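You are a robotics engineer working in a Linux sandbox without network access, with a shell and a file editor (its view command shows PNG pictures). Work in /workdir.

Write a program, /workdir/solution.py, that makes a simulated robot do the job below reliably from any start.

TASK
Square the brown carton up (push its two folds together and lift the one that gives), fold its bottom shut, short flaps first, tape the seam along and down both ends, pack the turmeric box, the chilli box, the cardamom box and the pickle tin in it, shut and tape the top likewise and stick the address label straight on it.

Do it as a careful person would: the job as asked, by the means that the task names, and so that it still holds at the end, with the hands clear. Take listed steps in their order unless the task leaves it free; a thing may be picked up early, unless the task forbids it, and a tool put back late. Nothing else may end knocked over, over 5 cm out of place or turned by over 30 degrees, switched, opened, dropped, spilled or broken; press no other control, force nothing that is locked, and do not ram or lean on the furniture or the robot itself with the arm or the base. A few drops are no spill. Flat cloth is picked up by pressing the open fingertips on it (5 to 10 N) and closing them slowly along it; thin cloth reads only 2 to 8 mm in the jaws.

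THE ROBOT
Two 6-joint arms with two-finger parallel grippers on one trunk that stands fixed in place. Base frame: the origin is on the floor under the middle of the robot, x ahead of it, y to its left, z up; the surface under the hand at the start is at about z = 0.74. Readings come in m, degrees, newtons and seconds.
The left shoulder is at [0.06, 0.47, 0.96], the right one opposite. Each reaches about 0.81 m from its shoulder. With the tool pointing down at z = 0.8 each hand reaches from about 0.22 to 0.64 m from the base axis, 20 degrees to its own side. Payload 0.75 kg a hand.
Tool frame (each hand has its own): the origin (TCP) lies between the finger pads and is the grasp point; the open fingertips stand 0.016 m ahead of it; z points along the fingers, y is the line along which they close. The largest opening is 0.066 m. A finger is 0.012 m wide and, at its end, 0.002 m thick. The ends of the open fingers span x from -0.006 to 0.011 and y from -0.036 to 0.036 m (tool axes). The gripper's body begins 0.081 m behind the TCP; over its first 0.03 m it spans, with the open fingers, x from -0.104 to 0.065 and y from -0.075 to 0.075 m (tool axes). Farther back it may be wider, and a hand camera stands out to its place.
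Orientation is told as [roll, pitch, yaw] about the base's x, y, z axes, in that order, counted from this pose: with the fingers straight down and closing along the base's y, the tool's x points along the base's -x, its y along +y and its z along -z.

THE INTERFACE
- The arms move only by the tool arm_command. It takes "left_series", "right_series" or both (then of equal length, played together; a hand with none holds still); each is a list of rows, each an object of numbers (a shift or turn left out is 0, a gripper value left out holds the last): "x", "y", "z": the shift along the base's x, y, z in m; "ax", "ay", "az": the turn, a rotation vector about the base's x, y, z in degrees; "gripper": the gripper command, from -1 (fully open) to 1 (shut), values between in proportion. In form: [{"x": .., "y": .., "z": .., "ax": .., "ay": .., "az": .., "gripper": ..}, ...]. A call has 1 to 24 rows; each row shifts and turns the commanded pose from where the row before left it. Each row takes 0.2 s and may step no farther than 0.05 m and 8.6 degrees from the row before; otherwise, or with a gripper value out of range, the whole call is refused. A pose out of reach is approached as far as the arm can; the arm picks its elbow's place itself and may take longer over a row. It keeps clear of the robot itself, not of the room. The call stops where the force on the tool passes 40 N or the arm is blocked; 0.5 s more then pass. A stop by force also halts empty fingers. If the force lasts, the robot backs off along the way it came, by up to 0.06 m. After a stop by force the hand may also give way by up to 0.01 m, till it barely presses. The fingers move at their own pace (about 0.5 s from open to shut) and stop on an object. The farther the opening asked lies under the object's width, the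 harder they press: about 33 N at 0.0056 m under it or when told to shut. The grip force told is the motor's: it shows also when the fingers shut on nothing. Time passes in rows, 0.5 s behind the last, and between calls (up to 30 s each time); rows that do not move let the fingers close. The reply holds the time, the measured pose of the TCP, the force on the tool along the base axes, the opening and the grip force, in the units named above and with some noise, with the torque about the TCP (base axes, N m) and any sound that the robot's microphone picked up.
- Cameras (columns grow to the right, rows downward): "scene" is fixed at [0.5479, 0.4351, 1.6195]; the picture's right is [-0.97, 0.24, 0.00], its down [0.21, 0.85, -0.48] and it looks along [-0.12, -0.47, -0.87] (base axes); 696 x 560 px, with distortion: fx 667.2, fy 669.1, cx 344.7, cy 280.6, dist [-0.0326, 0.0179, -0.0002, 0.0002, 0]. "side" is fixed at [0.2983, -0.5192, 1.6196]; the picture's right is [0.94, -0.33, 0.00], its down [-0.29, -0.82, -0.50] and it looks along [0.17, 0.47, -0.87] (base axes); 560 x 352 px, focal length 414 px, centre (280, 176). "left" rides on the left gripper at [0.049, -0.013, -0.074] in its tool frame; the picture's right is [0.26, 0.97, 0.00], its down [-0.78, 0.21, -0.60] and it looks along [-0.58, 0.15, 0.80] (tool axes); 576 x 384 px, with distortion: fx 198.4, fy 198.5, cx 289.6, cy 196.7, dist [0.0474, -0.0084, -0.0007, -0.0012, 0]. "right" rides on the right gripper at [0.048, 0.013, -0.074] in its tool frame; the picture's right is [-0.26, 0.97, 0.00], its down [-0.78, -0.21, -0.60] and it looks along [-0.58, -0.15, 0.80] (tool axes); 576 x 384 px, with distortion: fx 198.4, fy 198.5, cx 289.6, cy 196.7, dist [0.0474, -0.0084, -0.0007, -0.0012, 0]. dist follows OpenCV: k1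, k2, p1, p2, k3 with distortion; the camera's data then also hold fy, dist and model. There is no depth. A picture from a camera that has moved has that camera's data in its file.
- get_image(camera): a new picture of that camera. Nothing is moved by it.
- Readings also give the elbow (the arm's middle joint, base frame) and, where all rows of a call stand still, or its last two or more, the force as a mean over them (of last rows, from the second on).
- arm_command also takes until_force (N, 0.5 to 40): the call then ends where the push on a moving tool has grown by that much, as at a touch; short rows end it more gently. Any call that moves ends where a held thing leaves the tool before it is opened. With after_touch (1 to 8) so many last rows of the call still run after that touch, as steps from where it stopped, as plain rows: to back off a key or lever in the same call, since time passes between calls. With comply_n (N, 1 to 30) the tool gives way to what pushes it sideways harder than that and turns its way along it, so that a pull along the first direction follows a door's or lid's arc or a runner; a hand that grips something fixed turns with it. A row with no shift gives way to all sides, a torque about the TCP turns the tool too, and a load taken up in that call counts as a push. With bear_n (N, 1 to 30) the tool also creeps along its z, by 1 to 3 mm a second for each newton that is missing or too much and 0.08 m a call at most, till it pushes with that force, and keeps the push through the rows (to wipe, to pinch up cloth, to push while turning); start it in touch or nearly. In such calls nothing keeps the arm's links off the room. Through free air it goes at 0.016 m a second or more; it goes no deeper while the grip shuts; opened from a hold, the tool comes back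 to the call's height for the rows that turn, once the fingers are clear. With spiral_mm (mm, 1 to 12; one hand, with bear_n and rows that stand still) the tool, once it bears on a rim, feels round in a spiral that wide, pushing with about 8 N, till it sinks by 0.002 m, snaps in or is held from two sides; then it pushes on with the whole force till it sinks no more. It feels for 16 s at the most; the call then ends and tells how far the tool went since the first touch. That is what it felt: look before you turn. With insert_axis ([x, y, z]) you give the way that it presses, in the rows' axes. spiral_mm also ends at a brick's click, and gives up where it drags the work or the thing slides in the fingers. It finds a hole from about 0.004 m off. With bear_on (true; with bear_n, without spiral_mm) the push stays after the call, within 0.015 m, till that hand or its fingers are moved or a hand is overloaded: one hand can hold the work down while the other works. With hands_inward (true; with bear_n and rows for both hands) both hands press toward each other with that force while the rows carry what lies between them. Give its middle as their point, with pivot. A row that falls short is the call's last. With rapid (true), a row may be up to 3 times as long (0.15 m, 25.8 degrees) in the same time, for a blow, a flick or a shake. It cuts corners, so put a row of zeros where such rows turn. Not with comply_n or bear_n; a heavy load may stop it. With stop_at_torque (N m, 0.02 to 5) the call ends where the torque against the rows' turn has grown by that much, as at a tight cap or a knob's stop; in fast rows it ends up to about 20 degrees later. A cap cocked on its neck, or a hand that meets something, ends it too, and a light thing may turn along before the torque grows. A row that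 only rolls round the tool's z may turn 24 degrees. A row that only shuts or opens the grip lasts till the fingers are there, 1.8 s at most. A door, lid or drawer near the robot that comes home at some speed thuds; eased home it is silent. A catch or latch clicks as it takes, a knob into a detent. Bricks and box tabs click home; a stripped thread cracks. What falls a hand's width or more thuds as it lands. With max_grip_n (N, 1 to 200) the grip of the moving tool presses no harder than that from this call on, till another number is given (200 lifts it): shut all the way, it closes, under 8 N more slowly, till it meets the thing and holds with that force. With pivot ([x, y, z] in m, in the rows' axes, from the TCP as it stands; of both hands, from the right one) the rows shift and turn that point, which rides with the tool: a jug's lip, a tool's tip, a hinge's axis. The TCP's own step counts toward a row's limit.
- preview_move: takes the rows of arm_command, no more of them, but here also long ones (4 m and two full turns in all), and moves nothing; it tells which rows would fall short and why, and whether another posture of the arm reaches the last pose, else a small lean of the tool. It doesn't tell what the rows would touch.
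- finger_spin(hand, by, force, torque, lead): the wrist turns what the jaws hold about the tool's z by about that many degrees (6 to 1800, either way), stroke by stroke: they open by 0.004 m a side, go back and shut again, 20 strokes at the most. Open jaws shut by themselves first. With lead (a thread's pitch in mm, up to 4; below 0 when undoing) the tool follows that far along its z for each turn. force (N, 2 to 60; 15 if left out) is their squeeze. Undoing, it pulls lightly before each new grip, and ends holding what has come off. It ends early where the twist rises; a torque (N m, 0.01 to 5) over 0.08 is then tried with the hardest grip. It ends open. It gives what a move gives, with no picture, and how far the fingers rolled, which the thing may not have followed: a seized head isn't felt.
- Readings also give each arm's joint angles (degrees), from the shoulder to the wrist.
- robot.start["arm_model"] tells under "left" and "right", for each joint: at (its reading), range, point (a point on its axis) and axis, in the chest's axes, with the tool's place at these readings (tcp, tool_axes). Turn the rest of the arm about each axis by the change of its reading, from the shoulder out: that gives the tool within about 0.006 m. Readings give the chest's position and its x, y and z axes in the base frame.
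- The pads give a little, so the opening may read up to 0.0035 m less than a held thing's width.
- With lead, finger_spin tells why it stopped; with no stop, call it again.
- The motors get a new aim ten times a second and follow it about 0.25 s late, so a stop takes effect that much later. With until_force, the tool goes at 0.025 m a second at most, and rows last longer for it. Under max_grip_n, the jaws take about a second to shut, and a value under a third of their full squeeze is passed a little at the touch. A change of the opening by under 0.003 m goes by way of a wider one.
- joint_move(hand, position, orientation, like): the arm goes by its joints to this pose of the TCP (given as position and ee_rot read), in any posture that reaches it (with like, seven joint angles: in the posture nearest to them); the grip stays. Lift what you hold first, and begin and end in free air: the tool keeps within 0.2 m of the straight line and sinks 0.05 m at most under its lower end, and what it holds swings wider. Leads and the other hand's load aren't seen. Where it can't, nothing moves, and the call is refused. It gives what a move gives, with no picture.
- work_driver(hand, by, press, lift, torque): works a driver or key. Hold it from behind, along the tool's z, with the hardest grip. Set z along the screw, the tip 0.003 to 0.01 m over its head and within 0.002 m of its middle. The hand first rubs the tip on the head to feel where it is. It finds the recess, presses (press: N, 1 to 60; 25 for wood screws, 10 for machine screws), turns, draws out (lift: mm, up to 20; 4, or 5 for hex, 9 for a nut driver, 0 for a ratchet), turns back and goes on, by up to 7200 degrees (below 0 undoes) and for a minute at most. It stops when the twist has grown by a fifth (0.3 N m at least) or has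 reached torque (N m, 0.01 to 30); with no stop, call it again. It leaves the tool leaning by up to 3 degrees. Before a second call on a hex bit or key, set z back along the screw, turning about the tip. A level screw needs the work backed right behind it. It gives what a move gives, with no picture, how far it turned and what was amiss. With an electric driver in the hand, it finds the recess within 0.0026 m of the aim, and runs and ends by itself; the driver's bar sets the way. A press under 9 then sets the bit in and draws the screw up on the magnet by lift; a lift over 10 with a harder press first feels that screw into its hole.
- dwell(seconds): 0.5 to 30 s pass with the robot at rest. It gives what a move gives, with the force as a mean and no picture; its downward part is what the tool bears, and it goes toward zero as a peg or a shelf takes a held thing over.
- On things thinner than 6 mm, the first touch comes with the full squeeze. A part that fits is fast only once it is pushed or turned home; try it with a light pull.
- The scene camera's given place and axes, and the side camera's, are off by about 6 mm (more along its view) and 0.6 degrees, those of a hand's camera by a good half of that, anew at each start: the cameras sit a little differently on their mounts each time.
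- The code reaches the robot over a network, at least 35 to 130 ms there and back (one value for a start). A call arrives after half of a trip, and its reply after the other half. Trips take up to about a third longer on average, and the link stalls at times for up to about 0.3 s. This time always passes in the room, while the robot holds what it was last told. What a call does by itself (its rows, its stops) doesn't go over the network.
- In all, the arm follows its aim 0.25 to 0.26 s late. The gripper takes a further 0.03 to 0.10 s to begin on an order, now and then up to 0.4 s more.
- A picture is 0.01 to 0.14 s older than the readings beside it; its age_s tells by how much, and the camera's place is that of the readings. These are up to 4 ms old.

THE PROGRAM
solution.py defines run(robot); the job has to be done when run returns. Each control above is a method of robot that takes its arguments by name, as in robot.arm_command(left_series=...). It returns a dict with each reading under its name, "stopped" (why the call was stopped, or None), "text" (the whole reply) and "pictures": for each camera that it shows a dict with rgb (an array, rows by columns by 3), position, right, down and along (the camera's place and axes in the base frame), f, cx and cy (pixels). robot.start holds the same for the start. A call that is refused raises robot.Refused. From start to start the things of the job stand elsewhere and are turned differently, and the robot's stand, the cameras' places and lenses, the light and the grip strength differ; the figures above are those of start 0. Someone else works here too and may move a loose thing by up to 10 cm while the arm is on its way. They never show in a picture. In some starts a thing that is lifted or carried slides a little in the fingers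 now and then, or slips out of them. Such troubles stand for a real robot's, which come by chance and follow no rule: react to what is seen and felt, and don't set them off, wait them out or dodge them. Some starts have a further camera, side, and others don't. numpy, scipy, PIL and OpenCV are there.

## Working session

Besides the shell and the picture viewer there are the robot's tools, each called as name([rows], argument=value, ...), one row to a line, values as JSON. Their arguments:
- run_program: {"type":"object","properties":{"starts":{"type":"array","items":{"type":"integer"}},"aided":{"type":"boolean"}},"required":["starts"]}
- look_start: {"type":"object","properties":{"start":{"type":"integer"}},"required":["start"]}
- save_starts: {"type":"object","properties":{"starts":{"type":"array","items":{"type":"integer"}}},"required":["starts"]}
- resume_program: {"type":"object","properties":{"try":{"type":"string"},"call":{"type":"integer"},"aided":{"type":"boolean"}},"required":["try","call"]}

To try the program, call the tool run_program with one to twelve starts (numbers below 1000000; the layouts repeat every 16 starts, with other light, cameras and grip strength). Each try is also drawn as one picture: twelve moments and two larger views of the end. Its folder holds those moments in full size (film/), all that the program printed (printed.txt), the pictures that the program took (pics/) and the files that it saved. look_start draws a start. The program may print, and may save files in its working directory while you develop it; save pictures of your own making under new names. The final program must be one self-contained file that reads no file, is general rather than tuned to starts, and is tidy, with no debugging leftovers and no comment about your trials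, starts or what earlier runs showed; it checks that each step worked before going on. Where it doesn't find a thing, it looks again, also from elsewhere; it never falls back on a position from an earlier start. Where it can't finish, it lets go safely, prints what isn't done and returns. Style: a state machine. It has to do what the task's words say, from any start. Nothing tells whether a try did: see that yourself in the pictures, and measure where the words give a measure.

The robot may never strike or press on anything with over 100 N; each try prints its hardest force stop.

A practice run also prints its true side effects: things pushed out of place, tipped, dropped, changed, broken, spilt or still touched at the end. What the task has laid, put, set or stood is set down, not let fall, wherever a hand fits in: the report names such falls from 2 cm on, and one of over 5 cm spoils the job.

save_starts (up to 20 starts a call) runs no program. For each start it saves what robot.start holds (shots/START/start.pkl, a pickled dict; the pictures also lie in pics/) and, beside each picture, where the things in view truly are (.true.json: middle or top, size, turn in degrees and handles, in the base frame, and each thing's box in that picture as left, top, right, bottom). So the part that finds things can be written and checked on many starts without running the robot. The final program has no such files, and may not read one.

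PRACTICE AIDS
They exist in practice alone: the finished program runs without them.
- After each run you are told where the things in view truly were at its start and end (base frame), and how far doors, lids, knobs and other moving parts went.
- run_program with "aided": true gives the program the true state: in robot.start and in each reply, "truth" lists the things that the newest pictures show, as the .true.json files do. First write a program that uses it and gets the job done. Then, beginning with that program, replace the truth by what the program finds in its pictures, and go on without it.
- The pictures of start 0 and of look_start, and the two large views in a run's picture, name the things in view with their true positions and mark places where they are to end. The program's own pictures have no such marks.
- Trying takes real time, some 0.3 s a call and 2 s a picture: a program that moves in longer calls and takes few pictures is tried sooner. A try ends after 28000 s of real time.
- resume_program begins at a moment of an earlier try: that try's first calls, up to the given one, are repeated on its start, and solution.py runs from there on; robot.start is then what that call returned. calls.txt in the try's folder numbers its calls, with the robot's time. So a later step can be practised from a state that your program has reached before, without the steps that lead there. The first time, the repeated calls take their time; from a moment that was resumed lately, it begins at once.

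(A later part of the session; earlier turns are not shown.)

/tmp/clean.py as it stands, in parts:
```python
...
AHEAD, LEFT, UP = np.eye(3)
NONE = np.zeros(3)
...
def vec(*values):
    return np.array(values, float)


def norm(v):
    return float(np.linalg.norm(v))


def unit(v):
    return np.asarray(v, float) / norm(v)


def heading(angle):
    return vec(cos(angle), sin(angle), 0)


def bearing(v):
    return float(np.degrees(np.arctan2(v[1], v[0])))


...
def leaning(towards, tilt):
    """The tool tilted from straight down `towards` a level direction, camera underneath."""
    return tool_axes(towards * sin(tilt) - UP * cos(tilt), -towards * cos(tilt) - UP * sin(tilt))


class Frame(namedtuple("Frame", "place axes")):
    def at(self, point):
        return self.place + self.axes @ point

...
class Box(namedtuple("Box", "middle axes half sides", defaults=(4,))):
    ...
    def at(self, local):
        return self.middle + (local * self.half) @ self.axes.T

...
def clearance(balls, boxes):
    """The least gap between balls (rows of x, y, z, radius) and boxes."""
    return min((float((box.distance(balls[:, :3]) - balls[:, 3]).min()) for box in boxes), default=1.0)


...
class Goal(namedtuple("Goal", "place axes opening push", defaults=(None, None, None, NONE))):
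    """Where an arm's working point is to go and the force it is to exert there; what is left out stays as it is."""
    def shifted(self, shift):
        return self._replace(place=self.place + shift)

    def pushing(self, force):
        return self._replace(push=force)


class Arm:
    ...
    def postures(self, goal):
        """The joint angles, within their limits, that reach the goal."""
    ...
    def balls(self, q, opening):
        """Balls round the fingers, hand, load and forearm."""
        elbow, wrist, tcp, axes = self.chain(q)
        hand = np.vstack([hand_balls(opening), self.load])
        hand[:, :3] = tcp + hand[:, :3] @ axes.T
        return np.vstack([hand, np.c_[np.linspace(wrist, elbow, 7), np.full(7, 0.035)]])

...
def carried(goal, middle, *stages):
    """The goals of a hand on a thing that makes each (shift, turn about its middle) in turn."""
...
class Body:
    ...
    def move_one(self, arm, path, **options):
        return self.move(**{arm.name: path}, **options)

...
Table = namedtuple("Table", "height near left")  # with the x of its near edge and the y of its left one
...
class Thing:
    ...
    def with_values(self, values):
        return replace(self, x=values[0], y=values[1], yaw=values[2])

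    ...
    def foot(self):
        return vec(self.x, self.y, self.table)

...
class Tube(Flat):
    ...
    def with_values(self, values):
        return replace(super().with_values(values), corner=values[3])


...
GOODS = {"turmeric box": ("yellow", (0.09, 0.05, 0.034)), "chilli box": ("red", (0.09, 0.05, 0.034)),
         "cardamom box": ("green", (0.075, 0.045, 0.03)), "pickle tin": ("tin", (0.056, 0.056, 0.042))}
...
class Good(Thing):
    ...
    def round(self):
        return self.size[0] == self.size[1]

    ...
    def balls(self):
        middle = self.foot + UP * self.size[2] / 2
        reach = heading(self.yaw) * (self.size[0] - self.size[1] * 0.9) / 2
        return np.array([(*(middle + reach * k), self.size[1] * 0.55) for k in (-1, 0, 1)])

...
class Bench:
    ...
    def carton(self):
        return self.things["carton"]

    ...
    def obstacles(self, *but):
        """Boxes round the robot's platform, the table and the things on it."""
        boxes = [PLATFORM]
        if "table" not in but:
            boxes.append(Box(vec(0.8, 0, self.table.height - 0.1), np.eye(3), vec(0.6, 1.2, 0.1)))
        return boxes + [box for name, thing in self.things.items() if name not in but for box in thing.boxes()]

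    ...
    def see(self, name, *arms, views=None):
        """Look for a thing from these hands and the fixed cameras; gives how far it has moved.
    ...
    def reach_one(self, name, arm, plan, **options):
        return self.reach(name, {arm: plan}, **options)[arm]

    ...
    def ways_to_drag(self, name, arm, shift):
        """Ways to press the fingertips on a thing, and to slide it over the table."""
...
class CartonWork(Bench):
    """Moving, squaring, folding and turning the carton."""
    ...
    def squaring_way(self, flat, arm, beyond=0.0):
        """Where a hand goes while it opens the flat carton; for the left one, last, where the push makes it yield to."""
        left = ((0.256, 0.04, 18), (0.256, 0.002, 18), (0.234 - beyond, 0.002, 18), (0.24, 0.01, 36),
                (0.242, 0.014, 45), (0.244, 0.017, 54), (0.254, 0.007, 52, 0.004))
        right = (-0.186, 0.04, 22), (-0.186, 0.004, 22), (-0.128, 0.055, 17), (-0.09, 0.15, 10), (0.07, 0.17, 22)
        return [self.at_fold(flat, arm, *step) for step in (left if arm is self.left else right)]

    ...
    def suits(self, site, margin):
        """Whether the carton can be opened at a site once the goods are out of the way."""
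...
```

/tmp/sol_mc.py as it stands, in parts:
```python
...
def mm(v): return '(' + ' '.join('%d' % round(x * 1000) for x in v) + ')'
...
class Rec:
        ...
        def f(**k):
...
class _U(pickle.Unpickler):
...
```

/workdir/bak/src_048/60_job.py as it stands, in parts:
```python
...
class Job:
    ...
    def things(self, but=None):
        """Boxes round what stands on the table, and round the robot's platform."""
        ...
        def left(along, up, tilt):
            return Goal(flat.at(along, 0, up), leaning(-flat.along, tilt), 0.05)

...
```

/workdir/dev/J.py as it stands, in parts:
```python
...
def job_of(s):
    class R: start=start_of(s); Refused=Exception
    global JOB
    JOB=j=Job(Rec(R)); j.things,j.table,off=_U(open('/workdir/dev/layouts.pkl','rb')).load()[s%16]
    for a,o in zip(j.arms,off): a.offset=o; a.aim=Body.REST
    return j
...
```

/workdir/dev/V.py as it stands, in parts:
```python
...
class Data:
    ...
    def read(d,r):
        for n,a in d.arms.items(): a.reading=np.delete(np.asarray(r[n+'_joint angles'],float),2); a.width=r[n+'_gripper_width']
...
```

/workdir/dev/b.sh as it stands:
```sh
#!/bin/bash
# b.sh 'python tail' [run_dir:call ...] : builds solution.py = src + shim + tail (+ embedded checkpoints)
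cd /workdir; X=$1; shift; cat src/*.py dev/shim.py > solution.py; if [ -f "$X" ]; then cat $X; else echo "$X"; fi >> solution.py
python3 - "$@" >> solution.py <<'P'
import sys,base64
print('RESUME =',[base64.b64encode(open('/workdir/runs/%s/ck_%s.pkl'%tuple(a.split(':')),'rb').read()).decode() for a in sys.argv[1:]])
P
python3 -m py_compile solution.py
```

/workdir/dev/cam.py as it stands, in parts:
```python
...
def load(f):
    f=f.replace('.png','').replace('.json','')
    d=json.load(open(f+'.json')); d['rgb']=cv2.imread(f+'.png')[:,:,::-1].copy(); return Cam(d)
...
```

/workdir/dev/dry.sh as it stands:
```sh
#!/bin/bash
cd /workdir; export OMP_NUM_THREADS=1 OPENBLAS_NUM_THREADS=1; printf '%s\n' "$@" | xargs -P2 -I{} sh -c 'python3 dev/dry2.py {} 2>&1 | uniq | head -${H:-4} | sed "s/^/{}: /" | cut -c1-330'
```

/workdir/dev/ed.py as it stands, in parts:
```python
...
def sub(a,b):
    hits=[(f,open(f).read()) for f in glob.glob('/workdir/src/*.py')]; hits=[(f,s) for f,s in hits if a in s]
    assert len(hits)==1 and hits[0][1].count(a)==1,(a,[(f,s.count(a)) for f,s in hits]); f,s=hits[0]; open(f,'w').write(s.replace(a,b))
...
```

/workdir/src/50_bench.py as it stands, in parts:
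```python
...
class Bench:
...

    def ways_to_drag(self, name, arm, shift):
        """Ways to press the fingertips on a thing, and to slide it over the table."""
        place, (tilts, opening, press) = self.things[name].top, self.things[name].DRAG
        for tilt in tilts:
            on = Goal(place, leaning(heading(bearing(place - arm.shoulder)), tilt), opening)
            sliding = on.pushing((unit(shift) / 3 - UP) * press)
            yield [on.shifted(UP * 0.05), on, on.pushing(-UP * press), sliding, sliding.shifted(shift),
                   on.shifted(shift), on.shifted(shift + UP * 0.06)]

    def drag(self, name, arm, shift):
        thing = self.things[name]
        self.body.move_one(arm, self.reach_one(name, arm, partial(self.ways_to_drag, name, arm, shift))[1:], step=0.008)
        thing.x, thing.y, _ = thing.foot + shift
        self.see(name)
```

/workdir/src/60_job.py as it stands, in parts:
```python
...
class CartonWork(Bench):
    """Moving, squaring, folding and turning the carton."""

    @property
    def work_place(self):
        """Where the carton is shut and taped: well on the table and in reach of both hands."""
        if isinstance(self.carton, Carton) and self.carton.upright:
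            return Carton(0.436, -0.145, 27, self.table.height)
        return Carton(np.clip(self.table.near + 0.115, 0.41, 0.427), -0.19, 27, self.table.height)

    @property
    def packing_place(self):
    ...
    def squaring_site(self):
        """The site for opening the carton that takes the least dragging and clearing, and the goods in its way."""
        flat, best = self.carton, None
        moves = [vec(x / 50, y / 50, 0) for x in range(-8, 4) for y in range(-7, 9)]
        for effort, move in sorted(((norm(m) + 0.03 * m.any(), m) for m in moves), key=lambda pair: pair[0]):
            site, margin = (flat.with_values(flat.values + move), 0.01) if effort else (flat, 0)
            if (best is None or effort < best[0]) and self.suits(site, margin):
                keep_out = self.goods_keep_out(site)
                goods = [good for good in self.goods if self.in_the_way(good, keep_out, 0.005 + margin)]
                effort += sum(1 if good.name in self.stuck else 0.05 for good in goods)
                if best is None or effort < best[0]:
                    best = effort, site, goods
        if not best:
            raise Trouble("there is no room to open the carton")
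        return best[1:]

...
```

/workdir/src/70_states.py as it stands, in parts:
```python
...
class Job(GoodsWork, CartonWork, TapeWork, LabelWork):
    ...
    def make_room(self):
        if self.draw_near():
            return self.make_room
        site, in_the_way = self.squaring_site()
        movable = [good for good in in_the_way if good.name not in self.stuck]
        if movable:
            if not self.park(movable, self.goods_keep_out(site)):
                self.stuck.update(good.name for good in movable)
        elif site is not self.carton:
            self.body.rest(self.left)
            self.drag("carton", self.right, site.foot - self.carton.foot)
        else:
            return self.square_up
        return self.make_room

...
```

```bash
cd /workdir && cat dev/mock.py; cat > /tmp/q.py <<'E'
exec(open('/workdir/dev/J.py').read())
j=job_of(7); print(j.table, j.things['carton'], j.things['feeder'])
E
python3 /tmp/q.py; grep -h -A1 "^  table" runs/0[5-7]*_start{7,23,39,55,87}/log.txt 2>/dev/null | cut -c1-150
```

```text
def _survey(j):
    j.tour(j.TOUR); j.things, j.table, off = _U(open('/workdir/dev/layouts.pkl','rb')).load()[ST % 16]
    if ST >= 16: rng = np.random.default_rng(ST); off = [rng.normal(size=6) * a.OFFSET_SPREAD * .9 for a in j.arms]
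    for a, o in zip(j.arms, off): a.offset = o; j.body.start_afresh(a)
Bench.survey = _survey
def _search(e, thing, views, area, others=()):
    e.last = ''; e.seen = replace(thing); return e.seen, Fit(thing.values, np.zeros(3), 1, 100)
Eyes.search = _search
fit = lambda build, start, *a, **k: Fit(np.array(start, float) + (vec(0,0,0,0,_droop(),0) if len(start) == 6 else 0), np.zeros(3), 1, 100)
View.tint_step = lambda v, p, o: np.ones(len(p))
Arm.strain = lambda a, q: np.zeros(6)
_play = Body.play
def _play2(b, rows, **k):
    gap = 1
    for row in rows[::2]:
        m, t = [a.balls(row[a][0] if a in row else a.aim, a.width) for a in b.arms]; gap = min(gap, (np.linalg.norm(m[:, None, :3] - t[:, :3], axis=2) - m[:, 3:] - t[:, 3]).min())
    if gap < .025: log('  near', caller().split(':')[0], int(gap * 1000))
    return _play(b, rows, **k)
Body.play = _play2
_caller = caller
def caller(): return next((f'{f.name}:{f.lineno}' for f in traceback.extract_stack()[::-1] if f.name not in ('_play2', 'caller', 'new', '_', '<lambda>', 'move', 'move_one', 'move_both', 'reach', 'reach_one', 'reach_both', '<dictcomp>', 'see', 'approach', '<listcomp>')), '')
def _play2(b, rows, **k):
    gap = 1
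    for row in rows[::2]:
        qs = [row[a][0] if a in row else a.aim for a in b.arms]; R = b.right; load = R.load
        if type(R.held) is Gun: R.load = load[[0, 1, 3]]
        m, t = [a.balls(q, a.width) for a, q in zip(b.arms, qs)]; R.load = load; gap = min(gap, (np.linalg.norm(m[:, None, :3] - t[:, :3], axis=2) - m[:, 3:] - t[:, 3]).min())
        if type(R.held) is Gun: gap = min(gap, clearance(m, [R.held.solids(Frame(*R.chain(qs[1])[2:]).carrying(Gun.in_jaws(np.zeros(6))))[2][1]]))
    if gap < .025: log('  near', caller().split(':')[0], int(gap * 1000))
    return _play(b, rows, **k)
Body.play = _play2

def _droop():
    import os
    names = [f.name for f in traceback.extract_stack()]; d = [float(x) for x in os.environ.get('DROOP', '2,2').split(',')]
    return d[1] if 'tape_seam' in names or 'tape_left_end' in names else d[0]
import os as _os
_sides = [int(x) for x in _os.environ.get('SIDE', '').split()]
_ts = Job.taped_side
Job.taped_side = lambda j: (_ts(j), _sides.pop(0) if _sides else 0)[1]
if _os.environ.get('SOMEONE'):
    _rng = np.random.default_rng(ST + 7); _left = [int(_rng.integers(0, 10))]
    def _search2(e, thing, views, area, others=()):
        r = _search(e, thing, views, area, others); names = [f.name for f in traceback.extract_stack()]
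        if 'lift_good' in names or 'take_gun' in names:
            _left[0] -= 1
            if _left[0] == -1:
                j = JOB; name = getattr(thing, 'name', 'gun')
                for _ in range(200):
                    d = heading(_rng.uniform(0, 360)) * _rng.uniform(.06, .1); t = replace(thing, x=thing.x + d[0], y=thing.y + d[1])
                    b = t.balls() if name != 'gun' else np.array([(*t.frame.at(x[:3]), x[3]) for x in t.BALLS])
                    if clearance(b, j.obstacles(name, 'table')) > .012 and (b[:, 0] - b[:, 3]).min() > j.table.near + .005 and (b[:, 1] + b[:, 3]).max() < j.table.left:
                        print('someone', name, mm(thing.foot[:2]), '->', mm(t.foot[:2]), 'yaw %d' % wrap(t.yaw, 180), 'done', j.done); e.seen = t; return t, r[1]
        return r
    Eyes.search = _search2
Table(height=np.float64(0.7391360072582439), near=np.float64(0.30400000000000016), left=np.float64(0.3313116291840339)) Flat(x=np.float64(0.4831134998622797), y=np.float64(-0.32488963791699166), yaw=np.float64(-11.251975923783688), table=np.float64(0.7391360072582439)) Feeder(x=np.float64(0.58159349435766), y=np.float64(0.1652366944465244), yaw=np.float64(-17.842012148039757), table=np.float64(0.7391360072582439))
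  table (739 304 331) [array([-0. ,  0.4, -0.8, -0. , -0.3,  2.6]), array([ 1.7,  0.4, -0.1, -4.9, -2.3,  4.9])] 
    carton Flat (484 -325) yaw -11.2 
--
  table (739 304 331) [array([-0. ,  0.4, -0.8,  0. , -0.3,  2.6]), array([ 1.7,  0.4, -0.1, -4.9, -2.3,  4.9])] 
    carton Flat (484 -325) yaw -11.2 
--
  table (739 304 331) [array([-0. ,  0.4, -0.8, -0. , -0.3,  2.6]), array([ 1.7,  0.4, -0.1, -4.9, -2.3,  4.9])] 
    carton Flat (484 -325) yaw -11.2 
--
  table (739 300 331) [array([ 0.1,  0.3, -0.7,  0. , -0.3,  2.3]), array([ 1.8,  0.5, -0.1, -4.9, -2.3,  5.5])] 
    carton Flat (482 -325) yaw -11.4 
--
  table (739 300 327) [array([ 0. ,  0.4, -0.7, -0. , -0.3,  2.5]), array([ 1.9,  0.3, -0. , -4.9, -2.3,  5.3])] 
    carton Flat (482 -325) yaw -11.3 
--
  table (739 304 331) [array([ 0.1,  0.4, -0.7,  0. , -0.3,  2.3]), array([ 1.7,  0.5, -0.1, -4.9, -2.3,  5.3])] 
    carton Flat (482 -326) yaw -11.4 
--
  table (740 304 331) [array([-0.1,  0.4, -0.8,  0.1, -0.3,  2.3]), array([ 1.7,  0.3,  0. , -4.9, -2.3,  5.4])] 
    carton Flat (483 -325) yaw -11.3 
```

```bash
cd /workdir && cat > /tmp/q.py <<'E'
exec(open('/workdir/dev/J.py').read())
for s in range(16):
    j=job_of(s); c=j.carton; f=j.things['feeder']; g=j.things['gun']
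    print(s,'near %d left %d'%(1000*j.table.near,1000*j.table.left),'flat',mm(c.foot[:2]),'%.0f'%c.yaw,'feeder',mm(f.foot[:2]),'%.0f'%f.yaw,'gun',mm(g.foot[:2]),'%.0f'%g.yaw)
j=JOB=_U(open('/tmp/dry/103/ck_42.pkl','rb')).load()[1]
flat=j.carton
fixed=j.obstacles("carton","table",*GOODS)
for dx,dy in ((-.08,.06),(-.08,.1),(-.08,.02),(-.08,-.02)):
  site=flat.with_values(flat.values+vec(dx,dy,0)); print(mm(site.foot))
  for g in j.squaring_way(site,j.left,.015):
    L,H=j.left.LOW,j.left.HIGH; j.left.LOW=L-30; j.left.HIGH=H+30
    P=j.left.postures(g); j.left.LOW,j.left.HIGH=L,H
    print('   ',[np.round(p) for p in P[:1]],[round(1000*clearance(j.left.balls(p,.05),[b])) for p in P[:1] for b in fixed])
E
python3 /tmp/q.py
```

```text
0 near 256 left 432 flat (455 -205) -0 feeder (577 163) -0 gun (371 -539) 10
1 near 300 left 332 flat (459 -346) -2 feeder (578 44) 2 gun (510 -619) 9
2 near 300 left 329 flat (499 -303) -0 feeder (619 67) -0 gun (417 -639) 10
3 near 248 left 478 flat (513 -129) -0 feeder (546 222) -2 gun (419 -519) 21
4 near 348 left 381 flat (507 -304) -4 feeder (658 149) 27 gun (528 -657) 28
5 near 300 left 329 flat (516 -336) -8 feeder (620 62) -1 gun (414 -641) 10
6 near 296 left 483 flat (475 -194) 8 feeder (598 292) 12 gun (394 -499) 10
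7 near 304 left 331 flat (483 -325) -11 feeder (582 165) -18 gun (479 -646) -3
8 near 244 left 326 flat (467 -329) -7 feeder (572 24) -11 gun (490 -645) -2
9 near 252 left 282 flat (489 -353) 3 feeder (584 1) -2 gun (427 -698) 17
10 near 248 left 376 flat (412 -285) 10 feeder (621 107) -23 gun (414 -624) 21
11 near 244 left 432 flat (442 -201) 0 feeder (561 169) 0 gun (362 -537) 10
12 near 240 left 276 flat (440 -356) -0 feeder (562 12) -0 gun (358 -692) 10
13 near 304 left 428 flat (467 -250) -1 feeder (588 140) 8 gun (480 -602) 26
14 near 252 left 327 flat (485 -318) 15 feeder (624 56) -29 gun (381 -697) 27
15 near 296 left 430 flat (425 -240) 12 feeder (589 256) -3 gun (416 -537) 4
(403 -265 739)
    [array([ 47.,  59.,  47.,  16.,  65., -60.])] [212, 91, 80, 570, 535, 578]
    [array([ 47.,  62.,  47.,  17.,  61., -62.])] [201, 80, 68, 563, 528, 572]
    [array([ 49.,  71.,  29.,  15.,  69., -56.])] [157, 116, 100, 527, 496, 538]
    [array([ 43.,  58.,  60.,  41.,  49., -83.])] [209, 75, 64, 594, 553, 600]
    [array([ 40.,  58.,  65.,  57.,  48., -97.])] [212, 63, 57, 601, 556, 604]
    [array([  38.,   59.,   69.,   71.,   50., -111.])] [214, 40, 45, 604, 559, 606]
    [array([  37.,   61.,   64.,   67.,   51., -108.])] [214, 26, 29, 611, 562, 611]
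(403 -225 739)
    [array([ 44.,  51.,  62.,  18.,  59., -66.])] [212, 63, 65, 609, 572, 616]
    [array([ 44.,  55.,  62.,  19.,  55., -67.])] [206, 48, 50, 602, 566, 610]
    [array([ 47.,  60.,  52.,  17.,  59., -62.])] [199, 81, 72, 566, 533, 577]
    [array([ 40.,  53.,  71.,  45.,  47., -91.])] [209, 43, 47, 633, 592, 639]
    [array([  37.,   53.,   75.,   60.,   47., -105.])] [212, 37, 31, 641, 595, 643]
    [array([  34.,   55.,   77.,   73.,   51., -118.])] [214, 30, 15, 644, 598, 646]
    [array([  33.,   57.,   73.,   69.,   52., -115.])] [227, 14, 4, 651, 601, 650]
(403 -305 739)
    [] []
    [array([ 49.,  79.,  13.,  14.,  77., -54.])] [121, 117, 99, 524, 490, 533]
    [] []
    [array([ 46.,  66.,  45.,  37.,  54., -74.])] [187, 111, 94, 555, 514, 561]
    [array([ 43.,  64.,  53.,  52.,  49., -88.])] [198, 86, 80, 561, 517, 564]
    [array([  41.,   64.,   58.,   67.,   49., -103.])] [199, 55, 56, 564, 520, 567]
    [array([ 40.,  66.,  53.,  63.,  51., -99.])] [194, 45, 43, 571, 523, 571]
(403 -345 739)
    [] []
    [] []
    [] []
    [] []
    [array([ 46.,  73.,  33.,  46.,  54., -76.])] [155, 111, 99, 521, 479, 525]
    [array([ 44.,  71.,  42.,  62.,  51., -92.])] [168, 79, 69, 524, 481, 528]
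    [array([ 43.,  75.,  35.,  57.,  53., -87.])] [154, 70, 57, 531, 484, 532]
```

```bash
cd /workdir && cat > /tmp/mc.py <<'E'
exec(open('/workdir/dev/J.py').read())
import sys,time
rng=np.random.default_rng(int(sys.argv[1])); j=job_of(0); base=dict(j.things)
LAY=_U(open('/workdir/dev/layouts.pkl','rb')).load()
def any_site(margin,step):
    flat=j.carton
    moves=sorted([vec(x,y,0) for x in np.arange(-.16,.07,step) for y in np.arange(-.14,.17,step)],key=lambda m:norm(flat.foot+m-vec(.38,-.25,.74)))
    return any(j.suits(flat.with_values(flat.values+m),margin) for m in moves)
res=Counter(); t0=time.time()
while time.time()-t0<100:
    near=rng.choice([.25,.3,.35],p=[.47,.43,.1]); left=rng.choice([.28,.33,.38,.43,.48])
    def pick(name,dx,dy,da):
        th,tb,_=LAY[rng.integers(16)]; t=th[name]
        return replace(t,x=t.x-tb.near+near+rng.normal()*dx,y=t.y-tb.left+left+rng.normal()*dy,yaw=t.yaw+rng.normal()*da)
    j.things={'carton':pick('carton',.01,.01,2),'feeder':pick('feeder',.01,.01,4),'gun':pick('gun',.01,.01,3)}; j.table=Table(.74,near,left)
    c=j.carton; rim=np.array([(*c.at(a,b,.01),0) for a in np.linspace(-.17,.24,15) for b in (-.1365,0,.1365)])
    if clearance(rim,j.obstacles('carton','table'))<.012: continue
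    for a in j.arms: a.offset=rng.normal(size=6)*a.OFFSET_SPREAD*.9
    r='here' if j.suits(c,0) else 'ok' if any_site(.01,.02) else 'half' if any_site(.004,.02) else 'fine' if any_site(.004,.01) else 'zero' if any_site(0,.01) else 'none'
    res[r]+=1
    if r not in('here','ok'): print(r,near,left,mm(c.foot[:2]),round(c.yaw),mm(j.things['feeder'].foot[:2]),round(j.things['feeder'].yaw),np.round(j.left.offset[1],1),flush=True)
print(res)
E
export OMP_NUM_THREADS=1 OPENBLAS_NUM_THREADS=1; python3 /tmp/mc.py 1 > /tmp/mc1.txt & python3 /tmp/mc.py 2 > /tmp/mc2.txt; wait; cat /tmp/mc1.txt /tmp/mc2.txt | sort | head -70
```

```text
Counter({'ok': 1658, 'here': 382, 'half': 51, 'none': 27, 'zero': 14, 'fine': 13})
Counter({'ok': 1833, 'here': 404, 'half': 58, 'zero': 24, 'fine': 16, 'none': 15})
fine 0.25 0.28 (418 -372) -12 (538 17) -4 0.6
fine 0.25 0.28 (425 -385) -14 (547 4) 20 -0.7
fine 0.25 0.28 (426 -379) -13 (546 81) 8 -0.2
fine 0.25 0.28 (429 -376) -8 (513 -15) 6 -0.0
fine 0.25 0.28 (434 -382) -9 (532 -24) 2 0.4
fine 0.25 0.28 (472 -366) 16 (582 21) -3 0.1
fine 0.25 0.28 (482 -359) 12 (524 -9) 5 -1.1
fine 0.25 0.28 (488 -372) 14 (562 5) 1 -0.2
fine 0.25 0.28 (531 -326) -2 (546 2) 7 0.3
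fine 0.25 0.33 (434 -313) -14 (567 78) -4 -0.2
fine 0.25 0.33 (478 -313) 17 (528 43) 8 0.7
fine 0.25 0.43 (488 -219) 15 (514 137) 6 0.1
fine 0.25 0.48 (390 -194) 13 (542 283) 7 0.8
fine 0.25 0.48 (392 -208) 13 (566 251) 24 -0.3
fine 0.25 0.48 (461 -180) 14 (578 177) -16 -0.1
fine 0.3 0.28 (464 -412) -5 (567 -10) 6 -0.2
fine 0.3 0.28 (470 -364) -12 (636 1) -1 -0.4
fine 0.3 0.28 (476 -382) -11 (589 94) -4 -0.2
fine 0.3 0.28 (485 -380) -13 (600 80) 7 0.1
fine 0.3 0.28 (524 -378) -9 (617 -2) 7 -0.8
fine 0.3 0.33 (473 -336) -12 (597 33) 2 0.3
fine 0.3 0.33 (482 -306) -13 (607 96) 26 -0.4
fine 0.3 0.33 (514 -328) -12 (601 79) 0 0.7
fine 0.3 0.38 (476 -283) -13 (597 121) -5 -0.0
fine 0.3 0.38 (478 -273) -13 (593 126) 8 -0.1
fine 0.3 0.38 (482 -277) -13 (614 112) 1 -0.1
fine 0.35 0.28 (542 -380) -12 (669 46) 33 0.1
fine 0.35 0.28 (568 -377) -7 (664 24) -6 -0.5
fine 0.35 0.33 (545 -314) -13 (674 55) 3 -0.5
half 0.25 0.28 (379 -399) 12 (542 17) -2 -0.3
half 0.25 0.28 (381 -398) 12 (572 -19) -12 0.3
half 0.25 0.28 (407 -382) 12 (542 21) -7 0.8
half 0.25 0.28 (408 -368) -11 (550 32) 1 0.7
half 0.25 0.28 (408 -391) 13 (559 11) -3 -0.2
half 0.25 0.28 (411 -390) 12 (533 -11) 7 -0.1
half 0.25 0.28 (412 -390) 14 (578 17) -4 1.0
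half 0.25 0.28 (421 -405) 11 (534 -16) 1 -0.5
half 0.25 0.28 (423 -386) 11 (541 -10) 9 0.4
half 0.25 0.28 (423 -401) 11 (543 -9) 12 -1.0
half 0.25 0.28 (426 -375) -12 (574 -17) -6 -0.3
half 0.25 0.28 (427 -389) -10 (532 -8) 2 0.6
half 0.25 0.28 (429 -403) 10 (529 -6) 5 1.1
half 0.25 0.28 (457 -368) -9 (580 -33) -10 0.3
half 0.25 0.28 (465 -375) 13 (558 48) 21 -1.8
half 0.25 0.28 (467 -379) 12 (556 22) 1 -0.7
half 0.25 0.28 (469 -373) -9 (527 -4) 2 -0.6
half 0.25 0.28 (474 -373) 15 (570 7) 0 0.7
half 0.25 0.28 (478 -356) 19 (623 14) -30 -0.5
half 0.25 0.28 (480 -356) 14 (573 9) -4 -0.6
half 0.25 0.28 (482 -371) 15 (579 13) 2 -0.4
half 0.25 0.28 (483 -362) 17 (544 76) 19 0.2
half 0.25 0.28 (484 -392) -9 (537 -8) 6 0.4
half 0.25 0.28 (484 -393) -8 (531 5) 6 0.2
half 0.25 0.28 (503 -357) 0 (519 -9) -1 0.2
half 0.25 0.33 (379 -338) 12 (522 39) 2 0.8
half 0.25 0.33 (383 -330) 14 (530 38) 7 -0.8
half 0.25 0.33 (385 -351) 12 (529 27) -1 0.2
half 0.25 0.33 (392 -357) 13 (528 43) 3 0.3
half 0.25 0.33 (397 -346) 16 (576 57) -8 0.6
half 0.25 0.33 (400 -343) 15 (532 46) 17 0.3
half 0.25 0.33 (453 -341) -12 (535 72) 5 0.2
half 0.25 0.33 (467 -331) -11 (541 70) 5 -0.8
half 0.25 0.33 (472 -321) 15 (563 37) 2 0.2
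half 0.25 0.33 (480 -327) 14 (550 56) 5 0.1
half 0.25 0.33 (485 -337) -9 (530 46) 2 -0.7
half 0.25 0.33 (490 -312) 17 (558 73) -4 -0.6
half 0.25 0.33 (490 -324) 13 (533 42) 2 0.7
half 0.25 0.33 (490 -325) 15 (519 37) 5 0.3
```

```bash
cd /workdir && sed -i 's/def any_site(margin,step):/def any_site(margin,step,yaw=None):/; s/^    flat=j.carton$/    flat=j.carton if yaw is None else replace(j.carton,yaw=yaw)/' /tmp/mc.py && python3 - <<'E'
s=open('/tmp/mc.py').read()
a=s.index("    r='here'"); b=s.index("    res[r]+=1")
s=s[:a]+"    r='here' if j.suits(c,0) else 'ok' if any_site(.01,.02) else ''.join('Y' if any_site(.01,.02,y) else 'y' if any_site(.004,.02,y) else '-' for y in (None,-5,0,5))\n"+s[b:]
s=s.replace("<100","<60")
open('/tmp/mc.py','w').write(s)
E
export OMP_NUM_THREADS=1 OPENBLAS_NUM_THREADS=1; python3 /tmp/mc.py 1 > /tmp/mc1.txt & python3 /tmp/mc.py 2 > /tmp/mc2.txt; wait; cat /tmp/mc1.txt /tmp/mc2.txt | grep "Counter\|^..-"
```

```text
---- 0.35 0.33 (623 -293) 1 (607 44) 7 0.8
Counter({'ok': 1177, 'here': 264, 'yYYY': 29, '-YYY': 28, '-yYY': 5, '--YY': 3, '-yyY': 1, '--Yy': 1, '----': 1, '-YY-': 1})
y--Y 0.25 0.33 (538 -279) 1 (512 51) 10 -0.7
y--y 0.3 0.28 (542 -349) 1 (557 -7) 4 1.3
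---- 0.25 0.28 (525 -322) 1 (516 -10) 7 -0.7
---Y 0.3 0.28 (577 -319) -2 (597 21) -1 0.3
---y 0.25 0.28 (531 -333) -2 (533 -17) 9 0.0
---- 0.35 0.28 (564 -393) -9 (604 -16) 4 -0.6
Counter({'ok': 1130, 'here': 266, 'yYYY': 30, '-YYY': 25, '--YY': 5, '----': 2, 'y--Y': 1, 'y--y': 1, '---Y': 1, '---y': 1, '-yYY': 1, 'yyyy': 1, 'y-Yy': 1})
```

```bash
cd /workdir && cat dev/ed.py && python3 - <<'E'
exec(open('/workdir/dev/ed.py').read())
sub('''    def ways_to_drag(self, name, arm, shift):
        """Ways to press the fingertips on a thing, and to slide it over the table."""
        place, (tilts, opening, press) = self.things[name].top, self.things[name].DRAG
        for tilt in tilts:
            on = Goal(place, leaning(heading(bearing(place - arm.shoulder)), tilt), opening)
            sliding = on.pushing((unit(shift) / 3 - UP) * press)
            yield [on.shifted(UP * 0.05), on, on.pushing(-UP * press), sliding, sliding.shifted(shift),
                   on.shifted(shift), on.shifted(shift + UP * 0.06)]

    def drag(self, name, arm, shift):
        thing = self.things[name]
        self.body.move_one(arm, self.reach_one(name, arm, partial(self.ways_to_drag, name, arm, shift))[1:], step=0.008)
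        thing.x, thing.y, _ = thing.foot + shift
        self.see(name)
''','''    def ways_to_drag(self, name, arm, shift, twist=0.0):
        """Ways to press the fingertips on a thing, and to slide and turn it on the table."""
        thing = self.things[name]
        tilts, opening, press = thing.DRAG
        for tilt in tilts:
            on = Goal(thing.top, leaning(heading(bearing(thing.top - arm.shoulder)), tilt), opening)
            sliding = on.pushing((unit(shift) / 3 - UP) * press)
            stroke = carried(sliding, thing.foot, (shift, UP * twist))
            off = stroke[-1].pushing(NONE)
            yield [on.shifted(UP * 0.05), on, on.pushing(-UP * press), sliding, *stroke, off, off.shifted(UP * 0.06)]

    def drag(self, name, arm, shift, twist=0.0):
        thing = self.things[name]
        way = self.reach_one(name, arm, partial(self.ways_to_drag, name, arm, shift, twist))
        self.body.move_one(arm, way[1:], step=0.008)
        thing.x, thing.y, thing.yaw = thing.values + (*shift[:2], twist)
        self.see(name)
''')
sub('''        moves = [vec(x / 50, y / 50, 0) for x in range(-8, 4) for y in range(-7, 9)]
        for effort, move in sorted(((norm(m) + 0.03 * m.any(), m) for m in moves), key=lambda pair: pair[0]):
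            site, margin = (flat.with_values(flat.values + move), 0.01) if effort else (flat, 0)
''','''        moves = [(np.hypot(x, y) / 50 + effort, vec(x / 50, y / 50, twist)) for x in range(-8, 4) for y in range(-7, 9)
                 for effort, twist in ((0.03, 0), (self.TURNING, -flat.yaw)) if x or y]
        for effort, move in [(0, NONE)] + sorted(moves, key=lambda pair: pair[0]):
            site, margin = (flat.with_values(flat.values + move), 0.01) if effort else (flat, 0)
''')
sub('''    """Moving, squaring, folding and turning the carton."""
''','''    """Moving, squaring, folding and turning the carton."""
    TURNING = 0.25  # the effort of turning the flat carton straight, as a length of dragging
''')
sub('''site.foot - self.carton.foot)''','''site.foot - self.carton.foot, site.yaw - self.carton.yaw)''')
E
cat > /tmp/tw.txt <<'E'
STOP = lambda j,n,k: n in ('stand',) or (n=='recover' and k>1)
CartonWork.TURNING = 0.0
E
dev/b.sh /tmp/std.txt; H=3 dev/dry.sh 103 7 14 | cut -c1-200; grep -A12 "== make_room" /tmp/dry/103/log.txt | head -40; dev/b.sh /tmp/tw.txt
```

```text
import glob
def sub(a,b):
    hits=[(f,open(f).read()) for f in glob.glob('/workdir/src/*.py')]; hits=[(f,s) for f,s in hits if a in s]
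    assert len(hits)==1 and hits[0][1].count(a)==1,(a,[(f,s.count(a)) for f,s in hits]); f,s=hits[0]; open(f,'w').write(s.replace(a,b))
def redef(name,new):
    """replace a whole def (with its decorators) by new text"""
    import ast
    found=[]
    for f in glob.glob('/workdir/src/*.py'):
        s=open(f).read()
        for top in ast.parse(s).body:
            for n,full in [(top,getattr(top,'name',''))]+[(m,top.name+'.'+getattr(m,'name','')) for m in (top.body if isinstance(top,ast.ClassDef) else [])]:
                if full==name or full.endswith('.'+name): found.append((f,s,n))
    assert len(found)==1,(name,len(found)); f,s,n=found[0]; L=s.split('\n'); a=min([n.lineno]+[d.lineno for d in n.decorator_list])-1
    new=new.strip('\n'); L[a:n.end_lineno+(0 if new else 1)]=new.split('\n') if new else []; open(f,'w').write('\n'.join(L))
103: The job is done.
103: 103 dry ok, t 864.4 pics 232 cpu 11 {'find_things': 1, 'make_room': 3, 'square_up': 1, 'judge_opening': 1, 'stand': 1, 'place_carton': 3, 'shut': 2, 'tape': 2, 'check_tape': 2, 'turn': 1, 'check_
7: The job is done.
7: 7 dry ok, t 882.0 pics 235 cpu 11 {'find_things': 1, 'make_room': 4, 'square_up': 1, 'judge_opening': 1, 'stand': 1, 'place_carton': 3, 'shut': 2, 'tape': 2, 'check_tape': 2, 'turn': 1, 'check_turn
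14: The job is done.
14: 14 dry ok, t 851.2 pics 232 cpu 11 {'find_things': 1, 'make_room': 3, 'square_up': 1, 'judge_opening': 1, 'stand': 1, 'place_carton': 3, 'shut': 2, 'tape': 2, 'check_tape': 2, 'turn': 1, 'check_tu
== make_room call 42 t 66.0 cpu 1
  squaring_site 42 ('Flat (383 -305) yaw 0.0', ['cardamom box']) cpu 0.6
   a 43 lift_good:1371 l (401 25 818) e(0 0 0) [51 51 53 3 74 85] 4.4s
  see 46 cardamom box moved 0.0 Good (403 26) yaw 28.6  
   m 47 lift_good:1375 | l (401 25 783) e(0 0 0) F[0 0 0] w66.0 q5=69 T0.05
   m 48 lift_good:1377 | l (401 25 748) e(0 0 0) F[0 0 0] w66.0 q5=65 T0.05
   m 49 lift_good:1378 | l (401 25 748) e(0 0 0) F[0 0 0] w45.0 q5=65 T0.05
   m 50 lift_good:1384 | l (401 25 813) e(0 0 0) F[0 0 0] w45.0 q5=73 T0.05
   a 51 put_down:1389 l (473 68 798) e(0 0 0) [43 58 44 3 76 4] 2.8s
   m 52 put_down:1390 | l (473 68 746) e(0 0 0) F[0 0 0] w45.0 q5=70 T0.05
   m 53 put_down:1393 | l (473 68 746) e(0 0 0) F[0 0 0] w66.0 q5=70 T0.05
   m 54 put_down:1394 | l (473 68 813) e(0 0 0) F[0 0 0] w66.0 q5=78 T0.05
== make_room call 54 t 83.4 cpu 2
  squaring_site 54 ('Flat (383 -305) yaw 0.0', []) cpu 0.3
   a 56 drag:1341 r (489 -295 803) e(0 0 0) [23 33 91 -2 61 3] 3.2s
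  see 60 carton moved 0.0 Flat (483 -325) yaw -11.3  
   m 62 drag:1342 | r (383 -275 813) e(0 0 0) F[0 0 -1] w66.0 q5=52 T-0.00
  see 66 carton moved 0.0 Flat (383 -305) yaw 0.0  
== make_room call 66 t 100.4 cpu 2
  squaring_site 66 ('Flat (383 -305) yaw 0.0', []) cpu 0.0
== square_up call 66 t 100.4 cpu 2
   a 67 open_flat:1569 l (373 -49 779) e(0 0 0) [54 53 59 15 51 -37] 4.8s
   a 68 open_flat:1569 r (373 -491 779) e(0 0 0) [-17 19 127 27 50 -127] 3.6s
  see 72 carton moved 0.0 Flat (383 -305) yaw 0.0  
   m 73 open_flat:1570 | l (373 -61 741) e(0 0 0) F[0 0 0] w50.0 q5=49 T0.04 | r (372 -491 743) e(-1 0 0) F[0 0 -1] w50.0 q5=44 T0.00
   m 74 open_flat:1571 | r (373 -453 745) e(0 0 0) F[0 0 -1] w50.0 q5=42 T0.00
   m 75 open_flat:1573 | l (373 -69 756) e(0 0 0) F[0 0 0] w50.0 q5=28 T0.02 | r (372 -433 794) e(-1 0 0) F[0 0 -1] w50.0 q5=46 T0.00
   m 76 open_flat:1575 | l (373 -70 757) e(0 0 0) F[0 0 0] w50.0 q5=29 T0.01 | r (373 -427 814) e(0 0 0) F[0 0 -1] w50.0 q5=52 T0.00
   m 78 bend_square:1593 | l (373 -62 938) e(0 0 0) F[0 0 0] w50.0 q5=34 T0.01 | r (373 -227 914) e(0 0 0) F[0 0 -1] w50.0 q5=58 T0.00
   m 79 bend_square:1594 | l (373 -62 745) e(0 0 0) F[0 0 0] w50.0 q5=28 T0.02 | r (373 -339 906) e(0 0 0) F[0 0 -1] w50.0 q5=63 T-0.00
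   m 80 bend_square:1596 | l (373 -42 795) e(0 0 0) F[0 0 0] w50.0 q5=30 T0.02 | r (373 -359 956) e(0 0 0) F[0 0 -1] w50.0 q5=73 T-0.00
```

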